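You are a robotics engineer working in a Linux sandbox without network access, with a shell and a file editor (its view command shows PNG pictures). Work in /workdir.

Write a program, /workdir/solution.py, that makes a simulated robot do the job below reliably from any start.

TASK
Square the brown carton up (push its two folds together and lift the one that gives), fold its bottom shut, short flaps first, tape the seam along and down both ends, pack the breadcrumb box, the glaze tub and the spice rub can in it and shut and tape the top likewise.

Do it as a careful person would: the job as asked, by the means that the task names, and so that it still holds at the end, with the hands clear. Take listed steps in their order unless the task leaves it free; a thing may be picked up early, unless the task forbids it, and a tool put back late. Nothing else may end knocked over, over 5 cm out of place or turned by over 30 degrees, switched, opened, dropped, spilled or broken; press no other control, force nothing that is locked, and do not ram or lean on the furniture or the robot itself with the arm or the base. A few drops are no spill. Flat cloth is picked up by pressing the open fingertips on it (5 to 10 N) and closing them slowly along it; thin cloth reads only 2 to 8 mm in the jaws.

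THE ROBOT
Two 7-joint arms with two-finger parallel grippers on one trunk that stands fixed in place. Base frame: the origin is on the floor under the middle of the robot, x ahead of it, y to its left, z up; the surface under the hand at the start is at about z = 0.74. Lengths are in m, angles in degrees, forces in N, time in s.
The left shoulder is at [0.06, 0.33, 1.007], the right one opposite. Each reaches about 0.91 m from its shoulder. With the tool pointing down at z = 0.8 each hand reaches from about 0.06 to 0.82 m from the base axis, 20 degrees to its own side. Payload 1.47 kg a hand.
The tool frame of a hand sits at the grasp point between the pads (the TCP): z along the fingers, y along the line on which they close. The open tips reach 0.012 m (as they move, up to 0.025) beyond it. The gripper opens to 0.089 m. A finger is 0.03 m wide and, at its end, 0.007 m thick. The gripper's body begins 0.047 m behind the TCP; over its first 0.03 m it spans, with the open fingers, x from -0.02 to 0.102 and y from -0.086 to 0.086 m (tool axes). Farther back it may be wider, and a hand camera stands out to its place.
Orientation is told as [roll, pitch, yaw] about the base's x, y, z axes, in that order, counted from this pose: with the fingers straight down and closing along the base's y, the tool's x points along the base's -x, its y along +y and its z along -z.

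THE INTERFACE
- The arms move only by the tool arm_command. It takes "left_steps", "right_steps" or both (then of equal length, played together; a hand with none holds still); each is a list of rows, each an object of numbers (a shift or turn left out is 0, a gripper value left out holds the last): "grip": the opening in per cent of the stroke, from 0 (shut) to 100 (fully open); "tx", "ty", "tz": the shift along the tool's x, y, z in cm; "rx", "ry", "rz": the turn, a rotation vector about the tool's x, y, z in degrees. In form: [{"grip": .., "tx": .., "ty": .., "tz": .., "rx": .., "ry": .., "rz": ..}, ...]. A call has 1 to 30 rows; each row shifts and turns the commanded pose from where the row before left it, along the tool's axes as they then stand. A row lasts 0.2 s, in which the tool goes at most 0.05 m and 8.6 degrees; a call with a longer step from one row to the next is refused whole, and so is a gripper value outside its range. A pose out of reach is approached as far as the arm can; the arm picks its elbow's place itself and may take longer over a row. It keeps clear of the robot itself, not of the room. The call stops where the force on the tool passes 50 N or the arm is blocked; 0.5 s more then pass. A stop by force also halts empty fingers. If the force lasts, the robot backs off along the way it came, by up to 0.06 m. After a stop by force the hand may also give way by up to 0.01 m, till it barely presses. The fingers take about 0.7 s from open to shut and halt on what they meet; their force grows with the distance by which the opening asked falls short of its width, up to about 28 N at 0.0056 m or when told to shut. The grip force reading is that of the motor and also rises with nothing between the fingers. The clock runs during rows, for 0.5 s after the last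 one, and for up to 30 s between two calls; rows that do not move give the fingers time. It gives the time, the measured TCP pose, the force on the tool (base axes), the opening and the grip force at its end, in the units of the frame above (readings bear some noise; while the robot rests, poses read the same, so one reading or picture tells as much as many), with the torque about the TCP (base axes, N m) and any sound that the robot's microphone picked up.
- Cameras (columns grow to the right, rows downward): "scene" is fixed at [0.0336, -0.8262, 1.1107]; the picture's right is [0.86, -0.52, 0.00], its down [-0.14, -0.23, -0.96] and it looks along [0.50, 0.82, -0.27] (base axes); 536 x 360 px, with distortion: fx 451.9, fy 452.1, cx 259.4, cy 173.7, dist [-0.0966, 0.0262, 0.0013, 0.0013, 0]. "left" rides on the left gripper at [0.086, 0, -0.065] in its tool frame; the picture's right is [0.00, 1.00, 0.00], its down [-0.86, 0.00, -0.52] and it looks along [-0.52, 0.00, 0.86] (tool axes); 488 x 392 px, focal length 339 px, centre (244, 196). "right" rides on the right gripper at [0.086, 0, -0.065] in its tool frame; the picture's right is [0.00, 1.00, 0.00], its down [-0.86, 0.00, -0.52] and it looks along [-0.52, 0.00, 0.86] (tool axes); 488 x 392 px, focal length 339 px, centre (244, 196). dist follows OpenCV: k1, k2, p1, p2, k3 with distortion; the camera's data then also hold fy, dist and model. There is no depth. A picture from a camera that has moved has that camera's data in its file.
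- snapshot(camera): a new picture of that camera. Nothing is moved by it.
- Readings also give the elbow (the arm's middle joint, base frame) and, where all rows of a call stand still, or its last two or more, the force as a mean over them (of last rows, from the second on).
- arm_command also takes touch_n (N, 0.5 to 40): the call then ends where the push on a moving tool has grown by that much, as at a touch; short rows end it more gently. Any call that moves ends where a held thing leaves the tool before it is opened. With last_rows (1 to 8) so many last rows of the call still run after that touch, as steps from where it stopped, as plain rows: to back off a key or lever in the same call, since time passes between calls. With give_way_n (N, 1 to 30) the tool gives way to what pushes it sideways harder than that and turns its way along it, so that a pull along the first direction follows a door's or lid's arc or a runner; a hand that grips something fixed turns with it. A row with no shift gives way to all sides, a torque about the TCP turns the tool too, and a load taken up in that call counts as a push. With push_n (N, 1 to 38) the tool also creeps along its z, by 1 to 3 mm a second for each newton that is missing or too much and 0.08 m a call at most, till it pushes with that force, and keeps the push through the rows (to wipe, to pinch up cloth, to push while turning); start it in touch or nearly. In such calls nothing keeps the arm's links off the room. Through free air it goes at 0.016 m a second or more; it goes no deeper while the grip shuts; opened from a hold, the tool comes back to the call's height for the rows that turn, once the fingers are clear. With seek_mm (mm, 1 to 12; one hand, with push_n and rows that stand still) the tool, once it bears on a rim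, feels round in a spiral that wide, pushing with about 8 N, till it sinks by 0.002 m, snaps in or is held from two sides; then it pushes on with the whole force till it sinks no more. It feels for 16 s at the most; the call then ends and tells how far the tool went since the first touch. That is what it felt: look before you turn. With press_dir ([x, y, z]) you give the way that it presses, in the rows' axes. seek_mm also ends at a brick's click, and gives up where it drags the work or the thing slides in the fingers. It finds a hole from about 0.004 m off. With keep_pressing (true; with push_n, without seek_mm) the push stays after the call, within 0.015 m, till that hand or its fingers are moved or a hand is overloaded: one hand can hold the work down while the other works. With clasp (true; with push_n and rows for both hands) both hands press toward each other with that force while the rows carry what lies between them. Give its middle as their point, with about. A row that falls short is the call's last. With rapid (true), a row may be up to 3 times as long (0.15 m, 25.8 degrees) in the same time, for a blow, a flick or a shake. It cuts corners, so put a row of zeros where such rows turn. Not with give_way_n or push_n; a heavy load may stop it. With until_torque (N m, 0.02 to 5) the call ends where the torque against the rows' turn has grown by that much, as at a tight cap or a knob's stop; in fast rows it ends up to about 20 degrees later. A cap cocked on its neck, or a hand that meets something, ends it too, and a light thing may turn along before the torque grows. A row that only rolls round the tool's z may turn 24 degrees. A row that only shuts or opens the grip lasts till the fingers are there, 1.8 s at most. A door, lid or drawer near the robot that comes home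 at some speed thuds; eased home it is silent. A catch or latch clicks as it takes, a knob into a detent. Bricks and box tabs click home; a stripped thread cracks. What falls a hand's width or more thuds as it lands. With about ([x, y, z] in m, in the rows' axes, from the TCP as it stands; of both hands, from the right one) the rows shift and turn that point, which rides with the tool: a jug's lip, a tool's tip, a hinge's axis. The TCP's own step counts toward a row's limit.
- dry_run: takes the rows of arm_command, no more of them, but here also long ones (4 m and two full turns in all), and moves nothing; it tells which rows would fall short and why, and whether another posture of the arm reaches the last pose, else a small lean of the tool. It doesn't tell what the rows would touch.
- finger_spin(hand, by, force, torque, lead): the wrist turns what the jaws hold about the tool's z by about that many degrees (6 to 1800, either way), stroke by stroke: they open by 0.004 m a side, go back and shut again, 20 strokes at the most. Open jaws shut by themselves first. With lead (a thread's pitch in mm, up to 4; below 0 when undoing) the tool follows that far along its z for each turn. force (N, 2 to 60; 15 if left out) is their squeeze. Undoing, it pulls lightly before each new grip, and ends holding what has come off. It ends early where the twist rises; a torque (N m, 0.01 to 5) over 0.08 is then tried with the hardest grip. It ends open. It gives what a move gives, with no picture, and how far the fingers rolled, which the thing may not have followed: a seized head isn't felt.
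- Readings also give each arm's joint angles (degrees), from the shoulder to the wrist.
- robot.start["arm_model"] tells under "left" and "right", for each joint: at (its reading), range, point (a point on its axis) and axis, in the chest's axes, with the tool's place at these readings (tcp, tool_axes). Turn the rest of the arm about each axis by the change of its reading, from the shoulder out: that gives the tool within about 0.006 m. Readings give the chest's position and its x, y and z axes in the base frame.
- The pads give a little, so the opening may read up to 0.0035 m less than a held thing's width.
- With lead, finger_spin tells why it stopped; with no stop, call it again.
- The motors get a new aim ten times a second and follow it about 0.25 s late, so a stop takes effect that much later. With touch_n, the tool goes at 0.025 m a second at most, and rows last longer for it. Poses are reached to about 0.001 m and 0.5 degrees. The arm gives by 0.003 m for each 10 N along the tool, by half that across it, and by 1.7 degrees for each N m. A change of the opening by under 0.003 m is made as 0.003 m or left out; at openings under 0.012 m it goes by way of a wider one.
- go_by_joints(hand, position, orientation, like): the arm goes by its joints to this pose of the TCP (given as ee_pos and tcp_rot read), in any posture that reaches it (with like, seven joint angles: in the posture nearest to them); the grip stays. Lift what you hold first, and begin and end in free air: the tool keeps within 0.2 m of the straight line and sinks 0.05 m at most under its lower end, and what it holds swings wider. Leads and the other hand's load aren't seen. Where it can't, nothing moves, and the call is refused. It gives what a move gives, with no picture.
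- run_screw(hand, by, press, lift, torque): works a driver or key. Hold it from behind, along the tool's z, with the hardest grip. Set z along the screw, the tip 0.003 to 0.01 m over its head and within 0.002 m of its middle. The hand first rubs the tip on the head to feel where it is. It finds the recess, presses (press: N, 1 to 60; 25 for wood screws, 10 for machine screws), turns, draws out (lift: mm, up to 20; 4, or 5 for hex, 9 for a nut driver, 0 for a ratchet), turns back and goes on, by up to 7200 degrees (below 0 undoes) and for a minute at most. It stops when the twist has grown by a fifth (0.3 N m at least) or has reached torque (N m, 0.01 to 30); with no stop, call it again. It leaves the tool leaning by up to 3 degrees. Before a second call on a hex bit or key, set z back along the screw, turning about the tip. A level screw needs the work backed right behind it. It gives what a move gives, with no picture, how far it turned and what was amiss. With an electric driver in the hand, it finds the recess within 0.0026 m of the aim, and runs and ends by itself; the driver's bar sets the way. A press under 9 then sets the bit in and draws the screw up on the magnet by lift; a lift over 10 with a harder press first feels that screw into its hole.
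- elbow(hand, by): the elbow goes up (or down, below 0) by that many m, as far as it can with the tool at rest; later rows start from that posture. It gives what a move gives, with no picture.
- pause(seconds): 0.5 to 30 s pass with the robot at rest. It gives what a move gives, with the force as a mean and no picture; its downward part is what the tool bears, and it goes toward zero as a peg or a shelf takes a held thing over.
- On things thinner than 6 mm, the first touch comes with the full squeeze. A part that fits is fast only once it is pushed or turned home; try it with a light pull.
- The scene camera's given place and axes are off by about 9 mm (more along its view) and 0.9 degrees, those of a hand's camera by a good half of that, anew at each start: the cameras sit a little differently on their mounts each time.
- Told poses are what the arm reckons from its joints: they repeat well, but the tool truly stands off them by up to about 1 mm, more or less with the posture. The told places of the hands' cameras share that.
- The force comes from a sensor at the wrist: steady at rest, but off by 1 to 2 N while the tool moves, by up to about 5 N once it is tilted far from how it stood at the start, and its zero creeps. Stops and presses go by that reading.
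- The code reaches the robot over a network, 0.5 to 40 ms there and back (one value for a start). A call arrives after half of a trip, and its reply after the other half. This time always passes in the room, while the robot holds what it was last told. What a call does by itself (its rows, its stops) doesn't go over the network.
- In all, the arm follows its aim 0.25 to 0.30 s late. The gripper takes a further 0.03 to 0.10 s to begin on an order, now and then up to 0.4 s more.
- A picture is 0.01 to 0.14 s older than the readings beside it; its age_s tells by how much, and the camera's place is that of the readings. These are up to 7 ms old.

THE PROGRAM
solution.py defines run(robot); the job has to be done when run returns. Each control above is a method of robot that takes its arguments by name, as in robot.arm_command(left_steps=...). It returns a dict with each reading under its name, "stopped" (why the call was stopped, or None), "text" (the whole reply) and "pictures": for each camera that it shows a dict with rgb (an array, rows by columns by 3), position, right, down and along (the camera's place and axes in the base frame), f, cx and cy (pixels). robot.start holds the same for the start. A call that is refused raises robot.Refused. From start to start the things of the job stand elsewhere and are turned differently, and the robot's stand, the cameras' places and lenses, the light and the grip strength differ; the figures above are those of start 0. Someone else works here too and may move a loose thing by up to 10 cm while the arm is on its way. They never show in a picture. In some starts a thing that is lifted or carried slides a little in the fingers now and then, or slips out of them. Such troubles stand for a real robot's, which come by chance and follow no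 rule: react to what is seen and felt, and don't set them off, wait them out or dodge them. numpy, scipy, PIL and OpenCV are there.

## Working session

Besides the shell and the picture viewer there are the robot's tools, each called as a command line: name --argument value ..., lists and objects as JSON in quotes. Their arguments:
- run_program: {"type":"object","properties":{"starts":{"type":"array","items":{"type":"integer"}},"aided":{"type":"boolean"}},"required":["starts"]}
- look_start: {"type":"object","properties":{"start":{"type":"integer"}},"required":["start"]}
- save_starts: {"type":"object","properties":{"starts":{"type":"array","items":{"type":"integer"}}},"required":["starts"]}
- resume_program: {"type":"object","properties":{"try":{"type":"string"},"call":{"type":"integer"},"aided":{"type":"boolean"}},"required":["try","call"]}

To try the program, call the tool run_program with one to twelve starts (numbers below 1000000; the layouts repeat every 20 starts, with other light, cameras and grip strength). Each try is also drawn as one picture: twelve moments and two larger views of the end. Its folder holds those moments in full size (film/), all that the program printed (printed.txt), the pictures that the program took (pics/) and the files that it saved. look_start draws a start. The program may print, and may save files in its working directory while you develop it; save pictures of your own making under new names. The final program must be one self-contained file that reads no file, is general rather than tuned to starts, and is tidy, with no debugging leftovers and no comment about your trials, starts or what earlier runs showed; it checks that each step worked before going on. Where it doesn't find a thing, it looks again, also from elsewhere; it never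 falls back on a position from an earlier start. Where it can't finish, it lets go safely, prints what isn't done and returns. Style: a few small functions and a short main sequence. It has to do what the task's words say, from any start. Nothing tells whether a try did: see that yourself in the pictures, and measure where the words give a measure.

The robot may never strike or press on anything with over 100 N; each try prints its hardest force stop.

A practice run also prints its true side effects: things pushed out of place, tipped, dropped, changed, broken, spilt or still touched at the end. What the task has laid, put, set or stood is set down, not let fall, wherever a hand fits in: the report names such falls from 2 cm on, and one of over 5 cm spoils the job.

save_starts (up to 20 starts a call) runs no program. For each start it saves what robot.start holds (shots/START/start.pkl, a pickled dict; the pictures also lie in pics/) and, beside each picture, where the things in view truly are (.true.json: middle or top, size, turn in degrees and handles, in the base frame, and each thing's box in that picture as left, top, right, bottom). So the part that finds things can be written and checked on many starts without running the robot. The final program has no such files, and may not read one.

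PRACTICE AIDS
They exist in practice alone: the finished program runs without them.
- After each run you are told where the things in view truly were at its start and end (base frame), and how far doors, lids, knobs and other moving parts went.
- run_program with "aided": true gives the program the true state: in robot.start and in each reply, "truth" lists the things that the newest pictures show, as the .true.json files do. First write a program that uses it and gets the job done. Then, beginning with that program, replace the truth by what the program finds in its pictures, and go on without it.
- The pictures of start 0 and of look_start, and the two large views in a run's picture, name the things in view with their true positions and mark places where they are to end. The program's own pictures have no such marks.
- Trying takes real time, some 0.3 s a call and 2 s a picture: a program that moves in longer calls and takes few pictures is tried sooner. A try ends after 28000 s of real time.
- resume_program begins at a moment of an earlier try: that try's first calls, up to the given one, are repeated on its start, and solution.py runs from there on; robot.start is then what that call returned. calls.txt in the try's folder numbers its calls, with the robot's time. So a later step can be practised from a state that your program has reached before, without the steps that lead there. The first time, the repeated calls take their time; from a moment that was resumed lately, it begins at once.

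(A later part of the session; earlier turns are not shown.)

```bash
cd /workdir && ls src dev && wc -l src/*.py
```

```text
dev:
cal_test.py
cam.py
col_test.py
crop.py
e1.py
e10.py
e11.py
e12.py
e13.py
e14.py
e15.py
e16.py
e17.py
e18.py
e2.py
e3.py
e4.py
e5.py
e6.py
e7.py
e8.py
e9.py
ed.py
fake.py
fit_test.py
fold.py
go.py
gun.py
insp.py
kin.py
last.sh
layouts.py
lg.sh
lib0.py
mk.sh
plan0.py
rl.py
s.sh
scan1.py
scan2.py
scan3.py
scan4.py
scan5.py
scan6.py
scan7.py
scan8.py
scanlib.py
sheet.py
src.py
sum.sh
t_fits.py
t_like.py
t_post.py
t_seam.py
t_survey.py
t_wrist.py
tail.py
tl.py
x1.py

src:
1_base.py
2_arms.py
3_camera.py
4_vision.py
5_scene.py
6_paths.py
7_steps.py
8_main.py
   90 src/1_base.py
  286 src/2_arms.py
   99 src/3_camera.py
  192 src/4_vision.py
  182 src/5_scene.py
  199 src/6_paths.py
  457 src/7_steps.py
   22 src/8_main.py
 1527 total
```

```bash
cd /workdir && cat src/1_*.py src/2_*.py
```

```text
"""Squares a flat carton, tapes its bottom, packs three goods in it and tapes its top."""
import itertools
from collections import Counter
from contextlib import contextmanager
from typing import NamedTuple

import cv2
import numpy as np
from scipy.optimize import least_squares, minimize
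from scipy.spatial.transform import Rotation

X, Y, Z = np.eye(3)
HANDS = ("left", "right")
SIDE = {"left": 1, "right": -1}
TOOL_DOWN = np.diag([-1.0, 1.0, -1.0])
TABLE = 0.74
CRUISE = 1.08           # height at which the hands pass over everything
TIP = 0.0244            # reach of the shut fingertips beyond the TCP
FINGER = 0.015          # half the width of a finger
STROKE = 0.089
ATTEMPTS = 5


class Trouble(Exception):
    """A step did not work out."""


# ---------------------------------------------------------------- geometry

def vec(*values):
    return np.array(values, float)


def unit(v):
    return v / np.linalg.norm(v)


def turn(axis, degrees):
    return Rotation.from_rotvec(unit(axis) * degrees, degrees=True).as_matrix()


def toward(a, b, degrees):
    """The direction a, swung by an angle toward the direction b across it."""
    return a * np.cos(np.radians(degrees)) + b * np.sin(np.radians(degrees))


def frame(z, x):
    """Tool axes with the fingers along z and the camera on the side of x."""
    z = unit(z)
    x = unit(x - z * (x @ z))
    return np.column_stack([x, np.cross(z, x), z])


def ramp(value, start, end):
    return float(np.clip((value - start) / (end - start), 0, 1))


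class Pose(NamedTuple):
    p: np.ndarray
    R: np.ndarray

    def moved(self, shift):
        return Pose(self.p + shift, self.R)

    def at_height(self, z):
        return Pose(vec(*self.p[:2], z), self.R)

    def turn_to(self, other):
        return Rotation.from_matrix(self.R.T @ other.R).as_rotvec(degrees=True)

    def blend(self, other, k):
        part = Rotation.from_rotvec(self.turn_to(other) * k, degrees=True).as_matrix()
        return Pose(self.p + (other.p - self.p) * k, self.R @ part)

    def steps_to(self, other, step, degrees=8):
        return max(1, int(np.ceil(max(np.linalg.norm(other.p - self.p) / step,
                                      np.linalg.norm(self.turn_to(other)) / degrees))))

    def line_to(self, other, count):
        return [self.blend(other, (i + 1) / count) for i in range(count)]


def backed(pose, distance):
    return pose.moved(-distance * pose.R[:, 2])


def tool_at(point, R, offset):
    """The pose that puts a point given in the tool frame at a place."""
    return Pose(point - R @ offset, R)


# ---------------------------------------------------------------- arms

MOST_STRAIN = 30
POLE = vec(-0.11, 0)        # stands on the robot's stand, behind the arms
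PARKED = Pose(vec(0.5, 0.28, 1.25), frame(-Z, -Y))      # the left hand, out of the right one's way


class Arm:
    """Kinematics of one arm, used to pick a posture that suits a whole path."""

    def __init__(self, start, hand):
        model, chest = start["arm_model"][hand], np.array(start["chest position"])
        self.side = SIDE[hand]
        self.zero = np.array(model["at"])
        self.low, self.high = np.array(model["range"]).T
        self.points = np.array(model["point"]) + chest
        self.axes = [unit(np.array(axis)) for axis in model["axis"]]
        self.skews = [np.cross(np.eye(3), axis) for axis in self.axes]
        self.tool = Pose(np.array(model["tcp"]) + chest,
                         Rotation.from_matrix(np.array(model["tool_axes"]).T).as_matrix())
        self.wall = max(0.48, (self.points[3] + 0.1 * self.axes[3])[1] + 0.05)     # the wall on the left is no nearer

    def forward(self, joints):
        """The tool's pose, and a point on each joint's axis with its direction."""
        R, shift, points, axes = np.eye(3), np.zeros(3), [], []
        for axis, point, skew, angle in zip(self.axes, self.points, self.skews, np.radians(joints - self.zero)):
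            points.append(R @ point + shift)
            axes.append(R @ axis)
            part = np.eye(3) + np.sin(angle) * skew + (1 - np.cos(angle)) * skew @ skew
            shift, R = shift + R @ (point - part @ point), R @ part
        return Pose(R @ self.tool.p + shift, R @ self.tool.R), np.array(points), np.array(axes)

    def solve(self, goal, joints, stride=0.07):
        """The joints that the arm would settle in at a pose, or None."""
        for _ in range(30):
            pose, points, axes = self.forward(joints)
            error = np.r_[goal.p - pose.p, 0.3 * pose.R @ np.radians(pose.turn_to(goal))]
            if np.linalg.norm(error) < 3e-4:
                return joints
            J = np.vstack([np.cross(axes, pose.p - points).T, 0.3 * axes.T])
            change = J.T @ np.linalg.solve(J @ J.T + 1e-5 * np.eye(6), error)
            joints = np.clip(joints + np.degrees(change) * min(1, stride / np.abs(change).max()), self.low, self.high)
        return None

    def strain(self, joints):
        """Grows near joint limits and a straight wrist, and with an elbow that is low, in, out or by the pole."""
        _, points, axes = self.forward(joints)
        housing = points[3] + 0.1 * axes[3]
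        forearm = np.vstack([housing, points[5] + self.side * np.outer((0.15, 0.25, 0.34), axes[4])])
        margin = np.minimum(joints - self.low, self.high - joints)
        excess = [*(22 - margin) / 7, (35 - joints[3]) / 10, (joints[3] - 155) / (4 if self.side > 0 else 12), (28 - joints[5]) / 8,
                  (abs(joints[2]) - 55 - abs(joints[1]) / 2) / 18, (1.2 - points[3][2]) / 0.1, (0.27 - self.side * points[3][1]) / 0.06,
                  (housing[1] + 0.085 - self.wall) / 0.009,
                  (0.16 - np.linalg.norm(forearm[:, :2] - POLE, axis=1).min()) / 0.014]
        return float(np.sum(np.maximum(excess, 0) ** 2))

    def path_strain(self, joints, path, enough):
        """The most strain on a path from a posture at its start; endless once it is more than enough."""
        poses, worst = path[:1], 0
        for pose in path[1:]:
            if poses[-1].steps_to(pose, 0.02, 6) > 1 or pose is path[-1]:
                poses += poses[-1].line_to(pose, poses[-1].steps_to(pose, 0.05, 12))
        for pose in poses:
            joints = self.solve(pose, joints)
            worst = np.inf if joints is None else max(worst, self.strain(joints))
            if worst > enough:
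                return np.inf
        return worst

    def legs(self, start, end):
        """Postures that lead from one to another while the tool stays near the straight line."""
        a, b, middle = (self.forward(joints)[0].p for joints in (start, end, (start + end) / 2))
        count = int(np.sqrt(np.linalg.norm(middle - (a + b) / 2) / 0.05)) + 1
        legs = []
        for k in np.arange(1, count) / count:
            joints = start + (end - start) * k
            for _ in range(6):
                pose, points, axes = self.forward(joints)
                J = np.cross(axes, pose.p - points).T
                joints = joints + 0.7 * np.degrees(np.linalg.pinv(J) @ (a + (b - a) * k - pose.p))
            legs.append(joints)
        return legs + [end]

    def swing_strain(self, start, end):
        stops = [start] + self.legs(start, end)
        on_way = stops[1:-1] + [(a + b) / 2 for a, b in zip(stops, stops[1:])]
        return max(0, max(map(self.strain, on_way)) - self.strain(start)) / 2 + np.abs(end - start).max() / 400

    def postures(self, path, now):
        """Postures at a path's first pose as (strain, joints), the easiest first."""
        dx, dy, _ = path[0].p - self.points[0]
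        heading = -self.side * np.degrees(np.arctan2(dy, dx))
        seeds = [now] + [vec(heading - swivel, 15, swivel, 120, 0, 60, roll)
                         for swivel in (0, 15, 30, -15, 45, -30, 60, -45, 80, -65, 100) for roll in (0, -110, 110)]
        found, least = [], MOST_STRAIN
        for joints in (self.solve(path[0], seed, 0.4) for seed in seeds):
            if joints is not None and all(np.abs(joints - other).max() > 5 for _, other in found):
                strain = self.path_strain(joints, path, least + 2)
                found.append((strain + self.swing_strain(now, joints) if strain < np.inf else strain, joints))
                least = min(least, found[-1][0])
        return sorted((item for item in found if item[0] < MOST_STRAIN), key=lambda item: item[0])


class Hands:
    """Both hands: keeps the last readings and turns paths of poses into rows."""

    def __init__(self, robot):
        self.robot = robot
        self.arms = {hand: Arm(robot.start, hand) for hand in HANDS}
        self.reading = robot.start
        self.aim = {hand: self.pose(hand) for hand in HANDS}
        self.clear = dict.fromkeys(HANDS, CRUISE)       # the height from which a hand is free to leave
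        self.carrying = {}          # the least opening at which a hand still has its load
        self.holding_down = set()
        self.heard = Counter()

    @property
    def free(self):
        return [hand for hand in HANDS if hand not in self.carrying and hand not in self.holding_down]

    def pose(self, hand):
        R = Rotation.from_euler("xyz", self.reading[hand + "_tcp_rot"], degrees=True).as_matrix()
        return Pose(np.array(self.reading[hand + "_ee_pos"]), R @ TOOL_DOWN)

    def force(self, hand):
        return np.array(self.reading[hand + "_wrist_force"])

    def width(self, hand):
        return self.reading[hand + "_grip_width"]

    def joints(self, hand):
        return np.array(self.reading[hand + "_joint angles"])

    def note(self, reply, aims=()):
        """Takes in a call's reply and checks the loads; gives why the call was stopped."""
        self.reading, stop = reply, reply["stopped"] or ""
        self.heard.update(reply["text"].partition("heard: ")[2].partition("\n")[0].split(", "))
        self.aim.update({hand: self.pose(hand) for hand in HANDS} if stop else aims)
        for hand, least in list(self.carrying.items()):
            if self.width(hand) < least:
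                del self.carrying[hand]
                raise Trouble(f"a thing slipped out of the {hand} hand")
        if stop and "as much as was asked" not in stop and "held thing left" not in stop:
            raise Trouble(f"the arm was stopped: {stop}")
        return stop

    def rows(self, hand, poses, grip):
        rows = []
        for a, b in zip([self.aim[hand]] + poses, poses):
            values = np.r_[100 * a.R.T @ (b.p - a.p), a.turn_to(b)]
            rows.append(dict(zip(("tx", "ty", "tz", "rx", "ry", "rz"), map(float, values))))
            if grip is not None:
                rows[-1]["grip"] = float(grip[hand] if isinstance(grip, dict) else grip)
        return rows

    def sample(self, paths, step):
        """Cuts paths into rows, so that the hands reach their waypoints together."""
        poses = {hand: [self.aim[hand]] for hand in paths}
        for i in range(max(map(len, paths.values()), default=0)):
            goals = {hand: path[min(i, len(path) - 1)] for hand, path in paths.items()}
            count = max(poses[hand][-1].steps_to(goal, step) for hand, goal in goals.items())
            for hand, goal in goals.items():
                poses[hand] += poses[hand][-1].line_to(goal, count)
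        return part(poses, 1)

    def move(self, paths, step=0.045, grip=None, **options):
        """Follows {hand: waypoints}; tells whether an asked-for touch ended the move."""
        todo = self.sample(paths, step)
        pushes = {hand: [self.aim[hand]] for hand in self.holding_down - set(paths)}
        while any(todo.values()):
            batch = part(todo, 0, 30)
            steps = {hand + "_steps": self.rows(hand, poses, grip) for hand, poses in batch.items()}
            stop = self.note(self.robot.arm_command(**steps, **options), {hand: batch[hand][-1] for hand in batch})
            if stop:
                self.move(pushes)       # a stop also ends the push of a hand that stands still
            if "as much as was asked" in stop:
                return True
            if stop:        # fingers that leave a pressed flap count as losing a thing: go on from there
                gaps = [[self.aim[hand].steps_to(pose, 0.001, 0.5) for pose in batch[hand]] for hand in batch]
                todo = self.sample(part(todo, int(np.argmin(np.sum(gaps, axis=0)))), step * 1.05)
            else:
                todo = part(todo, 30)
                self.check_arrival(paths)
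        return False

    def check_arrival(self, hands):
        for hand in hands:
            if f"{hand} hand out of reach" in self.reading["text"]:
                wanted, self.aim[hand] = self.aim[hand], self.pose(hand)
                if wanted.steps_to(self.aim[hand], 0.015, 5) > 1:
                    raise Trouble(f"the {hand} hand fell short of its aim")

    def wait(self, seconds):
        self.note(self.robot.pause(seconds=seconds))

    def shift(self, hand, by, **options):
        return self.move({hand: [self.aim[hand].moved(by)]}, **options)

    def take(self, hand, least, most):
        """Shuts the fingers and checks that they hold something of the right width."""
        self.shift(hand, 0, grip=0)
        if not least <= self.width(hand) <= most:
            self.release(hand, 0.025)
            raise Trouble(f"the {hand} hand did not get hold")
        self.carrying[hand] = least

    def release(self, hand, by):
        self.carrying.pop(hand, None)
        self.shift(hand, 0, grip=100 * min(1, (self.width(hand) + by) / STROKE))

    def press(self, hand, direction, newtons, reach, free=None, give=0.0004):
        """Creeps along a direction until the hand pushes that much harder than when free, or its load pries it open."""
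        start, free = self.aim[hand].p, self.force(hand) if free is None else free
        pried = self.width(hand) + (0.0006 if hand in self.carrying else STROKE)
        while (missing := newtons - (free - self.force(hand)) @ direction) > 0.5 and self.width(hand) < pried:
            if (self.aim[hand].p - start) @ direction > reach:
                raise Trouble(f"the {hand} hand felt nothing to press on")
            self.shift(hand, direction * np.clip(missing * give, 0.001, 0.002 + 2.5 * give))

    def let_go(self):
        """Sets down what is carried and takes both hands away."""
        for hand in list(self.carrying):
            self.move({hand: [self.aim[hand].at_height(TABLE + 0.03)]}, touch_n=4)
            self.release(hand, 0.012)
        self.holding_down.clear()
        low = [hand for hand in HANDS if self.aim[hand].p[2] < self.clear[hand] - 0.01]
        self.move({hand: [backed(self.aim[hand], 0.03)] for hand in low}, step=0.015)
        self.withdraw()

    def withdraw(self):
        """Takes the free hands straight up and over to their own sides."""
        self.move({hand: [pose.at_height(max(self.clear[hand], pose.p[2])), aside(hand, pose)]
                   for hand, pose in self.aim.items()
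                   if hand in self.free and np.linalg.norm(aside(hand, pose).p - pose.p) > 0.01})

    def swing(self, hand, path):
        """Goes by the joints to a path's first pose, in the posture that suits the whole path."""
        arm = self.arms[hand]
        for strain, joints in arm.postures(path, self.joints(hand))[:6]:
            try:
                for leg in arm.legs(self.joints(hand), joints):
                    self.go_by_joints(hand, arm.forward(leg)[0], leg)
            except self.robot.Refused:
                continue
            if arm.path_strain(self.joints(hand), path, strain + 3) < np.inf:       # it may end in another posture
                return
        raise Trouble(f"the {hand} arm has no posture for its next path")

    def go_by_joints(self, hand, pose, joints):
        angles = Rotation.from_matrix(pose.R @ TOOL_DOWN).as_euler("xyz", degrees=True)
        self.reading = self.robot.go_by_joints(hand=hand, position=pose.p.tolist(),
                                               orientation=angles.tolist(), like=joints.tolist())
        if self.note(self.reading, {hand: self.pose(hand)}):
            raise Trouble(f"the {hand} arm was stopped on its way")

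    def effort(self, hand, path):
        postures = self.arms[hand].postures(round_trip(hand, path), self.joints(hand))
        return postures[0][0] if postures else np.inf

    def ready(self, paths, grip=None):
        """Brings hands from above to the first poses of their paths."""
        self.withdraw()
        if "left" in set(self.free) - set(paths):
            if max(pose.p[1] for pose in paths["right"]) > self.aim["left"].p[1] - 0.22:
                self.swing("left", [PARKED])
        for hand, path in paths.items():
            self.swing(hand, round_trip(hand, path))
            self.clear[hand] = max(path[0].p[2], path[-1].p[2])
        self.move(part(paths, 0, 1), grip=grip)


def part(paths, start, stop=None):
    return {hand: path[start:stop] for hand, path in paths.items()}


def aside(hand, pose):
    """A pose at cruising height, with the fingers turned down, that leaves the middle to the other hand."""
    y = np.clip(pose.p[1], 0.03, 0.28) if hand == "left" else min(pose.p[1], -0.33)
    upright = Rotation.align_vectors([-Z], [pose.R[:, 2]])[0].as_matrix()
    return Pose(vec(np.clip(pose.p[0], 0.42, 0.5), y, max(CRUISE, pose.p[2])), upright @ pose.R)


def round_trip(hand, path):
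    leaving = path[-1].at_height(max(path[0].p[2], path[-1].p[2]))
    return [aside(hand, path[0]), *path, leaving, aside(hand, leaving)]
```

```bash
cd /workdir && cat src/3_*.py src/4_*.py src/5_*.py
```

```text
# ---------------------------------------------------------------- cameras

CAMERA_PLACE = vec(0.086, 0, -0.065)
CAMERA_AXES = np.column_stack([Y, unit(vec(-0.8566, 0, -0.516)), unit(vec(-0.516, 0, 0.8566))])


def eye_pose(eye, target, heading):
    """The tool pose whose camera looks from eye at target, the picture's top toward a heading."""
    along, up = unit(target - eye), toward(X, Y, heading)
    down = -unit(up - along * (up @ along))
    return tool_at(eye, np.column_stack([np.cross(down, along), down, along]) @ CAMERA_AXES.T, CAMERA_PLACE)


class View:
    """A hand camera's picture, with the camera's place corrected for its mount."""

    def __init__(self, hand, picture, mount):
        self.hand, self.picture = hand, picture
        self.rgb = np.asarray(picture["rgb"])
        self.f, self.centre = picture["f"], vec(picture["cx"], picture["cy"])
        self.masks = {}
        self.remount(mount)

    def remount(self, mount):
        told = np.array([self.picture[key] for key in ("right", "down", "along")])
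        self.position = self.picture["position"] + mount[:3] @ told
        self.axes = Rotation.from_rotvec(mount[3:]).as_matrix().T @ told

    def project(self, points):
        local = (points - self.position) @ self.axes.T
        return self.f * local[..., :2] / np.maximum(local[..., 2:], 0.02) + self.centre - 0.5

    def sample(self, layer, grid):
        """The values of a layer of this picture at a grid of points in the room."""
        pixels = self.project(np.array(grid)).astype(np.float32)
        return cv2.remap(layer, pixels, None, cv2.INTER_LINEAR, borderMode=cv2.BORDER_REPLICATE)

    def rays(self, pixels):
        flat = (np.asarray(pixels) + 0.5 - self.centre) / self.f
        return np.column_stack([flat, np.ones(len(flat))]) @ self.axes

    def on_level(self, pixels, z):
        rays = self.rays(pixels)
        return self.position + rays * ((z - self.position[2]) / np.minimum(rays[:, 2], -0.05))[:, None]


def match_features(views):
    """Pixels that show the same spot, for every pair of views."""
    sift, matcher = cv2.SIFT_create(contrastThreshold=0.02), cv2.BFMatcher()
    found = []
    for view in views:
        grey = cv2.cvtColor(view.rgb, cv2.COLOR_RGB2GRAY)
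        points, marks = sift.detectAndCompute(cv2.normalize(grey, None, 0, 255, cv2.NORM_MINMAX), None)
        if len(points) > 10:
            found.append((view, np.array([point.pt for point in points]) - 0.25, marks))
    pairs = []
    for (a, spots_a, marks_a), (b, spots_b, marks_b) in itertools.combinations(found, 2):
        good = [m for m, n in matcher.knnMatch(marks_a, marks_b, k=2) if m.distance < 0.75 * n.distance]
        if len(good) > 8 and np.linalg.norm(a.position - b.position) > 0.04:
            pairs.append((a, b, spots_a[[m.queryIdx for m in good]], spots_b[[m.trainIdx for m in good]]))
    return pairs


def triangulate(a, b, pixels_a, pixels_b):
    """Where the rays of two views meet, and by how many pixels they miss each other."""
    u, v, base = a.rays(pixels_a), b.rays(pixels_b), b.position - a.position
    normal = np.cross(u, v)
    size = np.maximum(np.linalg.norm(normal, axis=1), 1e-6)
    s = np.sum(np.cross(base, v) * normal, axis=1) / size ** 2
    t = np.sum(np.cross(base, u) * normal, axis=1) / size ** 2
    miss = a.f * (normal @ base) / size / np.hypot(s, t)
    return (a.position + u * s[:, None] + b.position + v * t[:, None]) / 2, miss


def calibrate(views):
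    """Finds how each camera sits on its mount; also gives the spots that the views agree on."""
    spread = np.tile([0.005, 0.005, 0.012, 0.01, 0.01, 0.01], 2)

    def misses(values, pairs):
        for view in views:
            view.remount((values * spread).reshape(2, 6)[HANDS.index(view.hand)])
        return np.concatenate([triangulate(*pair)[1] / 0.3 for pair in pairs] + [values])

    def sound(pair, limit):
        points, miss = triangulate(*pair)
        keep = (np.abs(miss) < limit) & (points[:, 2] > TABLE - 0.06) & (points[:, 2] < TABLE + 0.3)
        return (*pair[:2], pair[2][keep], pair[3][keep])

    values, pairs = np.zeros(12), match_features(views)
    for limit in (25, 4, 1.2):
        kept = [sound(pair, limit) for pair in pairs]
        values = least_squares(misses, values, args=(kept,), loss="soft_l1").x
        misses(values, kept)
    for hand in HANDS:
        if sum(len(pair[2]) for pair in kept if hand in (pair[0].hand, pair[1].hand)) < 40:
            raise Trouble(f"the {hand} camera saw too little to be calibrated")
    return dict(zip(HANDS, (values * spread).reshape(2, 6))), np.vstack([triangulate(*pair)[0] for pair in kept])


# ---------------------------------------------------------------- shapes and finding them

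HALF_LONG, HALF_WIDE = 0.109, 0.0788        # outer faces of the squared carton
LONG_HINGE, SHORT_HINGE = 0.051, 0.047      # the flaps' creases, from the middle of the walls
FLAP, CARD = 0.076, 0.0035
CARTON = "carton"
OPEN, SHUT = (0, 0), (90, 90)               # angles of the short and the long flaps of one end


class Shape(NamedTuple):
    """How a thing looks."""
    name: str
    colour: str
    period: int         # the turn after which it looks the same
    solids: list        # convex parts that show the colour
    foot: object = None  # of a body under them that may show it or bear a label


class Place(NamedTuple):
    x: float
    y: float
    heading: float

    @property
    def along(self):
        return toward(X, Y, self.heading)

    @property
    def across(self):
        return toward(X, Y, self.heading + 90)

    def point(self, along=0.0, across=0.0, z=0.0):
        return vec(self.x, self.y, z) + along * self.along + across * self.across

    def facing(self, heading):
        """The same place, told from the end that points nearer to a heading."""
        return self._replace(heading=heading + (self.heading - heading + 90) % 180 - 90)

    def distance(self, other):
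        """How far a point 0.1 m from the middle moves between two places, at most."""
        return np.hypot(self.x - other.x, self.y - other.y) + 0.1 * np.radians(abs(self.heading - other.heading))


def block(xs, ys, zs):
    return np.array(list(itertools.product(xs, ys, zs)), float)


def disc(x, y, z, radius):
    return np.array([vec(x, y, z) + radius * toward(X, Y, angle) for angle in range(0, 360, 15)])


def carton_shape(upper, lower, height, stance=np.eye(3)):
    """The squared carton: its flaps' angles at both ends, the height of its middle and how it is tipped."""
    solids = []
    walls = ((X, HALF_LONG, 0.075, SHORT_HINGE), (Y, HALF_WIDE, 0.107, LONG_HINGE))
    for (kind, (axis, half, width, hinge)), side in itertools.product(enumerate(walls), (1, -1)):
        out = side * axis
        along, middle = np.cross(Z, out), out * (half - CARD / 2)
        card = (-CARD / 2, CARD / 2)
        solids.append(middle + block((-width, width), card, (-hinge, hinge)) @ [along, out, Z])
        for end, angle in ((Z, upper[kind]), (-Z, lower[kind])):
            axes = [along, toward(out, end, angle), toward(end, -out, angle)]
            solids.append(middle + end * hinge + block((0.003 - width, width - 0.003), card, (0, FLAP)) @ axes)
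    period = 180 if upper == lower or stance[2, 2] > 0.5 else 360
    return Shape(CARTON, "brown", period, [solid @ stance.T + Z * height for solid in solids])


FLAT = Shape(CARTON, "brown", 180, [block((-0.181, 0.181), (-0.05, 0.05), (TABLE, TABLE + 0.008)),
                                      block((-0.178, 0.178), (-0.126, 0.126), (TABLE, TABLE + 0.009))])
GUN = Shape("tape gun", "red", 360, [disc(0.0363, 0.009, TABLE + 0.059, 0.035),
                                     block((-0.151, -0.027), (-0.028, -0.006), (TABLE + 0.015, TABLE + 0.043))])
BOX = Shape("breadcrumb box", "yellow", 180, [block((-0.0475, 0.0475), (-0.026, 0.026), (TABLE, TABLE + 0.04))])
TUB = Shape("glaze tub", "red", 15, [disc(0, 0, TABLE + 0.043, 0.027)], disc(0, 0, TABLE, 0.021))
CAN = Shape("spice rub can", "green", 15, [disc(0, 0, TABLE + 0.036, 0.026)], disc(0, 0, TABLE, 0.026))
GOODS = (BOX, TUB, CAN)


def tints(view):
    """Red over green and green over blue as logarithms, zero for grey, and the brightness."""
    picture = cv2.GaussianBlur(view.rgb.astype(np.float32), (0, 0), 0.8) + 4
    red, green, blue = np.log(picture).transpose(2, 0, 1)
    a, b, light = red - green, green - blue, picture.mean(axis=2)
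    grey = (light > 70) & (light < 245) & (np.abs(a - 0.02) < 0.12) & (np.abs(b - 0.06) < 0.14)
    if grey.mean() < 0.02:
        return a, b, light
    return a - np.median(a[grey]), b - np.median(b[grey]), light


def blobs(mask, least):
    outlines = cv2.findContours(mask.astype(np.uint8), cv2.RETR_EXTERNAL, cv2.CHAIN_APPROX_SIMPLE)[0]
    return [outline for outline in outlines if cv2.contourArea(outline) > least]


def colour_map(view, colour):
    """1 where a view shows the colour, -1 where it does not and 0 where the fingers or a glare hide it."""
    if colour not in view.masks:
        a, b, light = tints(view)
        if colour == "brown":
            mask = (a + b > 0.22) & (a > 0.04) & (a - b < 0.25) & (b - a < 0.33) & (light > 22)
        else:
            tinted = {"red": (a > 0.3) & (a - b > 0.28), "green": (a < -0.11) & (b > -0.03),
                      "yellow": b - np.maximum(a, 0) > np.interp(light, (150, 220), (0.2, 0.07))}[colour] & (light > 35)
            mask = np.zeros(light.shape, np.uint8)
            for outline in blobs(cv2.morphologyEx(tinted.astype(np.uint8), cv2.MORPH_CLOSE, np.ones((5, 5))), 40):
                solid = cv2.contourArea(outline) > 0.5 * cv2.contourArea(cv2.convexHull(outline))
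                cv2.fillPoly(mask, [cv2.convexHull(outline) if solid or colour != "red" else outline], 1)
        _, parts = cv2.connectedComponents(((light < 80) & (mask == 0)).astype(np.uint8))
        fingers = np.isin(parts, parts[-1][parts[-1] > 0])
        fingers[:len(parts) // 2] = False
        vivid = (colour == "brown") & ((a < -0.11) | (a + b > 0.5))     # goods and tape
        hidden = cv2.dilate(fingers.astype(np.uint8), np.ones((5, 5))) | (vivid | (light > 225)) & (mask == 0)
        view.masks[colour] = cv2.GaussianBlur(np.float32(np.where(hidden, 0, 2.0 * mask - 1)), (0, 0), 1.5)
    return view.masks[colour]


def silhouette(view, shape, place):
    """2 where the shape's colour must show in a view and 1 where it may."""
    canvas = np.zeros(view.rgb.shape[:2], np.uint8)
    axes = np.array([place.along, place.across, Z])
    body = [] if shape.foot is None else [(np.vstack([shape.foot, *shape.solids]), 1)]
    for solid, value in body + [(solid, 2) for solid in shape.solids]:
        corners = view.project(solid @ axes + place.point())
        cv2.fillConvexPoly(canvas, cv2.convexHull(np.int32(corners * 16)), value, shift=4)
    return canvas


def overlap(views, shape, place):
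    """Pixels of the right colour less those of a wrong one; a view that misses the thing counts little."""
    total = 0
    for view in views:
        colours, mask = colour_map(view, shape.colour), silhouette(view, shape, place)
        score = float(colours[mask == 2].sum() + np.maximum(colours[mask == 1], 0).sum() / 2)
        total += max(score, score / 8)
    return total


def likeness(views, shape, place):
    """Near 1 where the shape's silhouette is filled with its colour and the rim round it is not."""
    inside, rim = [], []
    for view in views:
        colours, mask = colour_map(view, shape.colour), silhouette(view, shape, place)
        near, far = (cv2.dilate(mask, np.ones((size, size))) > 0 for size in (5, 15))
        inside.append(colours[mask == 2])
        rim.append(-colours[far > near])
    means = [part.sum() / (np.abs(part).sum() + 100) for part in map(np.concatenate, (inside, rim))]
    return sum(means) / 2


def refine(views, shape, guess):
    scale = vec(0.01, 0.01, 4 * (shape.period > 15))
    result = minimize(lambda d: 3 * d @ d - overlap(views, shape, Place(*(guess + d * scale))), np.zeros(3),
                      method="Nelder-Mead",
                      options=dict(initial_simplex=np.vstack([np.zeros(3), np.eye(3)]), xatol=0.03, fatol=np.inf))
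    return Place(*(guess + result.x * scale))


def guesses(views, shape, heading):
    """Places that put the shape on a blob of its colour, turned the way that covers most."""
    anchors = [np.mean(solid, axis=0) for solid in (shape.solids if shape is GUN else [np.vstack(shape.solids)])]
    size = np.prod(np.sort(np.ptp(np.vstack(shape.solids), axis=0))[1:])
    level, spots = anchors[0][2], []
    for view in views:
        least = 0.08 * size * (view.f / (view.position[2] - level + 0.1)) ** 2
        for outline in blobs(colour_map(view, shape.colour) > 0.5, least):
            moments = cv2.moments(outline)
            spot = view.on_level([vec(moments["m10"], moments["m01"]) / moments["m00"]], level)[0]
            if 0.15 < spot[0] < 0.85 and abs(spot[1]) < 0.65 and all(np.linalg.norm(spot - s) > 0.025 for s in spots):
                spots.append(spot)
    headings = heading + np.arange(-shape.period / 2, shape.period / 2, 15)
    return [max((Place(*(spot - turn(Z, h) @ anchor)[:2], h) for h in headings for anchor in anchors),
                key=lambda place: overlap(views, shape, place)) for spot in spots]


def best_fit(views, shapes, starts):
    """The shape and the place that explain the views best, as (likeness, shape, place)."""
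    places = [(shape, refine(views, shape, refine(views, shape, start))) for shape in shapes for start in starts]
    return max([(likeness(views, *fit), *fit) for fit in places], key=lambda fit: fit[0], default=(0, None, None))


def seam_line(view, place, top):
    """The place nearby that lies best on the thin line between the shut flaps, and that line's contrast."""
    light, alongs = np.log(tints(view)[2]), np.arange(-0.09, 0.1, 0.006)

    def contrast(spot):
        middles = spot.point(z=top) + np.outer(alongs, spot.along)
        left, line, right = view.sample(light, [middles + spot.across * off for off in (-0.003, 0, 0.003)])
        return np.minimum(np.abs(line - left), np.abs(line - right)).clip(0, 0.25).mean()

    spots = [Place(*place.point(0, shift)[:2], place.heading + twist)
             for shift in np.arange(-0.016, 0.016, 0.0005) for twist in np.arange(-7, 7, 0.4)]
    return max((contrast(spot), spot) for spot in spots)[::-1]

# ---------------------------------------------------------------- what is on the table

OUTLOOKS = {"left": [((0.45, 0.12, 1.25), (0.62, -0.05), -80), ((0.42, 0.16, 1.25), (0.46, 0.14), 0),
                     ((0.45, 0.22, 1.2), (0.58, -0.08), 60)],
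            "right": [((0.45, -0.26, 1.25), (0.62, -0.15), 80), ((0.42, -0.3, 1.25), (0.46, -0.28), 0),
                      ((0.45, -0.36, 1.2), (0.58, -0.1), -60)]}
FOOTPRINTS = {GUN.name: [(0.04, 0.01, 0.064), (-0.05, -0.017, 0.02), (-0.12, -0.017, 0.02), (0.13, -0.04, 0.03)],
              BOX.name: [(along, 0, 0.03) for along in (-0.024, 0, 0.024)],
              TUB.name: [(0, 0, 0.027)], CAN.name: [(0, 0, 0.026)]}
LEAFLET_LEAN = 0.58


class Leaflet(NamedTuple):
    """The leaning sheet of instructions behind the work."""
    line: np.ndarray    # x = a * y + b along its foot
    left_end: float

    def foot(self, y):
        return np.polyval(self.line, y)

    def gap(self, point):
        """How far a point lies before it or to its left."""
        x, y, z = point
        return max(self.foot(y) + LEAFLET_LEAN * (z - TABLE) - x, y - self.left_end)


def find_leaflet(spots):
    """Fits it to the spots that are seen above the things."""
    x, y, z = spots[spots[:, 2] > TABLE + 0.07].T
    if len(x) < 20:
        return Leaflet(vec(0, 1), 0)
    foot = x - LEAFLET_LEAN * (z - TABLE)
    line = vec(0, np.median(foot))
    for scale in (0.03, 0.005):
        line = least_squares(lambda line: np.polyval(line, y) - foot, line, loss="cauchy", f_scale=scale).x
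    return Leaflet(line, y[np.abs(np.polyval(line, y) - foot) < 0.005].max() + 0.04)


def table_end(view):
    """The y of the first sharp fall in brightness toward the left, where the table meets the wall."""
    ys = np.arange(0.44, 0.68, 0.002)
    light = view.sample(tints(view)[2], [[(x, y, TABLE) for x in np.arange(0.36, 0.6, 0.005)] for y in ys])
    fall = np.median(np.log(light[:-5] / light[5:]), axis=1)
    return ys[np.argmax(fall > 0.6 * max(fall.max(), 0.08)) + 4]


class Scene:
    """Where the things were last seen, and the room that they leave."""

    def __init__(self, hands):
        self.hands = hands
        self.mounts = dict.fromkeys(HANDS, np.zeros(6))
        self.shapes = {shape.name: shape for shape in (FLAT, GUN, *GOODS)}
        self.places = {CARTON: Place(0.45, -0.1, -90), GUN.name: Place(0.5, -0.4, 0)}
        self.places.update({good.name: Place(0.45, 0.2, 0) for good in GOODS})
        self.leaflet = None
        self.gun_home = None        # where the tape gun was taken from, until it is back there
        self.taped = set()          # the ends of the carton that have a whole strip

    def view(self, hand):
        return View(hand, self.hands.robot.snapshot(camera=hand)["pictures"][hand], self.mounts[hand])

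    def views_from(self, outlooks):
        views = []
        for hand in self.hands.free:
            self.hands.withdraw()
            for eye, target, heading in outlooks.get(hand, ()):
                pose = eye_pose(vec(*eye), vec(*target, TABLE), heading)
                if self.hands.arms[hand].postures([pose, aside(hand, pose)], self.hands.joints(hand)):
                    self.hands.swing(hand, [pose, aside(hand, pose)])
                    views.append(self.view(hand))
        return views

    def survey(self):
        pictures, left = self.hands.robot.start["pictures"], self.hands.arms["left"]
        for hand, y in (("right", -0.28), ("left", 0.18)):
            self.hands.swing(hand, [Pose(vec(0.47, y, 1.13), frame(-Z, -Y))])
        views = [self.view("left")] + [View(hand, pictures[hand], self.mounts[hand]) for hand in HANDS]
        views += self.views_from(OUTLOOKS)
        self.mounts, spots = calibrate(views)
        left.wall = max(left.wall, table_end(views[0]))
        self.leaflet = find_leaflet(spots)
        for shape in (FLAT, GUN, *GOODS):
            if not self.identify(views, [shape]):
                self.find(shape)

    def identify(self, views, shapes):
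        """Notes where the views show a thing and which of some shapes it has; tells whether they show it."""
        name = shapes[0].name
        known, gun_hub = self.places[name], self.places[GUN.name].point(0.04)
        fit, shape, place = best_fit(views, shapes, [known])
        for candidate in shapes if fit < 0.9 else ():
            starts = [start for start in guesses(views, candidate, known.heading)
                      if name != TUB.name or np.linalg.norm(start.point() - gun_hub) > 0.06]
            other = best_fit(views, [candidate], starts)
            if other[0] > fit + 0.01:
                fit, shape, place = other
        if fit > 0.75:
            self.shapes[name], self.places[name] = shape, place
        return fit > 0.75

    def find(self, *shapes):
        """Looks at where a thing was, then all over the table; gives the shape that it has."""
        x, y, _ = self.places[shapes[0].name]
        eyes = {"left": np.clip(y + 0.2, 0, 0.2), "right": np.clip(y - 0.2, -0.4, -0.2)}
        near = {hand: [((max(x - 0.04, 0.3), eyes[hand], 1.26), (x + 0.02, y), 60 * SIDE[hand])] for hand in HANDS}
        for outlooks in (near, OUTLOOKS):
            if self.identify(self.views_from(outlooks), shapes):
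                return self.shapes[shapes[0].name]
        raise Trouble(f"the {shapes[0].name} was not found")

    def still_there(self, name, hands, correct=False):
        """Tells whether some hands see a thing at its place, which a good view may correct a little."""
        known = self.places[name]
        fit, _, place = best_fit([self.view(hand) for hand in hands], [self.shapes[name]], [known])
        if correct and fit > 0.88 and place.distance(known) < 0.012:
            self.places[name] = Place(*np.mean([place, known], axis=0))
        mark = self.shapes[name].solids[0].mean(axis=0)
        return fit > 0.5 and np.linalg.norm(place.point(*mark) - known.point(*mark)) < 0.012

    def approach(self, name, plan, height, grip):
        """Lowers hands by feel to the start of the paths planned for a thing's place, looking before and after."""
        earlier = None
        for _ in range(4):
            known = self.places[name]
            confirmed = earlier is not None and earlier.distance(known) < 0.006
            paths = {hand: [path[0].at_height(height)] + path for hand, path in plan(known).items()}
            self.hands.ready(paths, grip)
            if self.still_there(name, paths, correct=True) or confirmed:
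                blocked = self.hands.move(part(plan(self.places[name]), 0, 1), step=0.02, touch_n=5)
                if not blocked and (self.still_there(name, paths) or confirmed):
                    return self.places[name]
            earlier = known
            self.find(self.shapes[name])
        raise Trouble(f"the hands did not get to the {name}")

    @contextmanager
    def making(self, wanted):
        """Looks after the work inside, however it ends, whether the carton has taken the shape wanted."""
        before = self.shapes[CARTON]
        try:
            yield
        except Trouble as trouble:
            print(f"Broke off: {trouble}.")
            self.hands.let_go()
        if self.find(wanted, before) is not wanted:
            raise Trouble("the carton has not taken its new shape")

    def room(self, point):
        """The distance from a point on the table to the tape gun or the nearest good."""
        return min(np.linalg.norm(point - self.places[name].point(along, across)) - radius
                   for name, discs in FOOTPRINTS.items() if name in self.places for along, across, radius in discs)

    def roomiest(self, places, wanted):
        """The first of some places at which points (along, across) have the room wanted, else the best."""
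        def spare(point, room):
            return min(self.room(point), self.leaflet.foot(point[1]) - point[0], room) - room

        return max(places, key=lambda place: min(spare(place.point(u, v), room) for u, v, room in wanted))

    def spots(self, gap, farthest, heading, best_y=-0.112):
        """Places at a distance before the leaflet, which keeps them off the table's edge."""
        ys = sorted(np.arange(best_y + 0.05, -0.225, -0.01), key=lambda y: abs(y - best_y + 0.002))
        spots = [(min(farthest, self.leaflet.foot(y) - gap), y) for y in ys]
        return [Place(x, y, heading(x, y)) for x, y in spots]

    def squaring_spot(self):
        wanted = [(u, v, 0.01) for u in (-0.22, -0.18, -0.14, 0.11) for v in (-0.03, 0.03)]
        wanted += [(u, v, 0.02) for u in (-0.11, 0.11) for v in (-0.12, -0.06, 0.06, 0.12)]
        return self.roomiest(self.spots(0.22, 0.52, lambda x, y: -90), wanted)

    def folding_spot(self):
        """Where the carton has a short flap toward each hand and leaves room to pick up the goods."""
        wanted = [(u, v, room) for u, room in ((-0.11, 0.085), (0.11, 0.02)) for v in (-0.08, 0, 0.08)]
        return self.roomiest(self.spots(0.24, 0.47, lambda x, y: -90), wanted)

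    def taping_spot(self, leftmost):
        """Where the tape gun fits behind the carton and its handle passes the right shoulder."""
        best_y = np.interp(self.leaflet.foot(-0.06), (0.58, 0.66), (leftmost, -0.112))
        places = self.spots(0.21, 0.495, lambda x, y: -167 - 90 * (x - 0.44) + 100 * (y + 0.11), best_y)
        return self.roomiest(places, [(0, 0, 0.165)])
```

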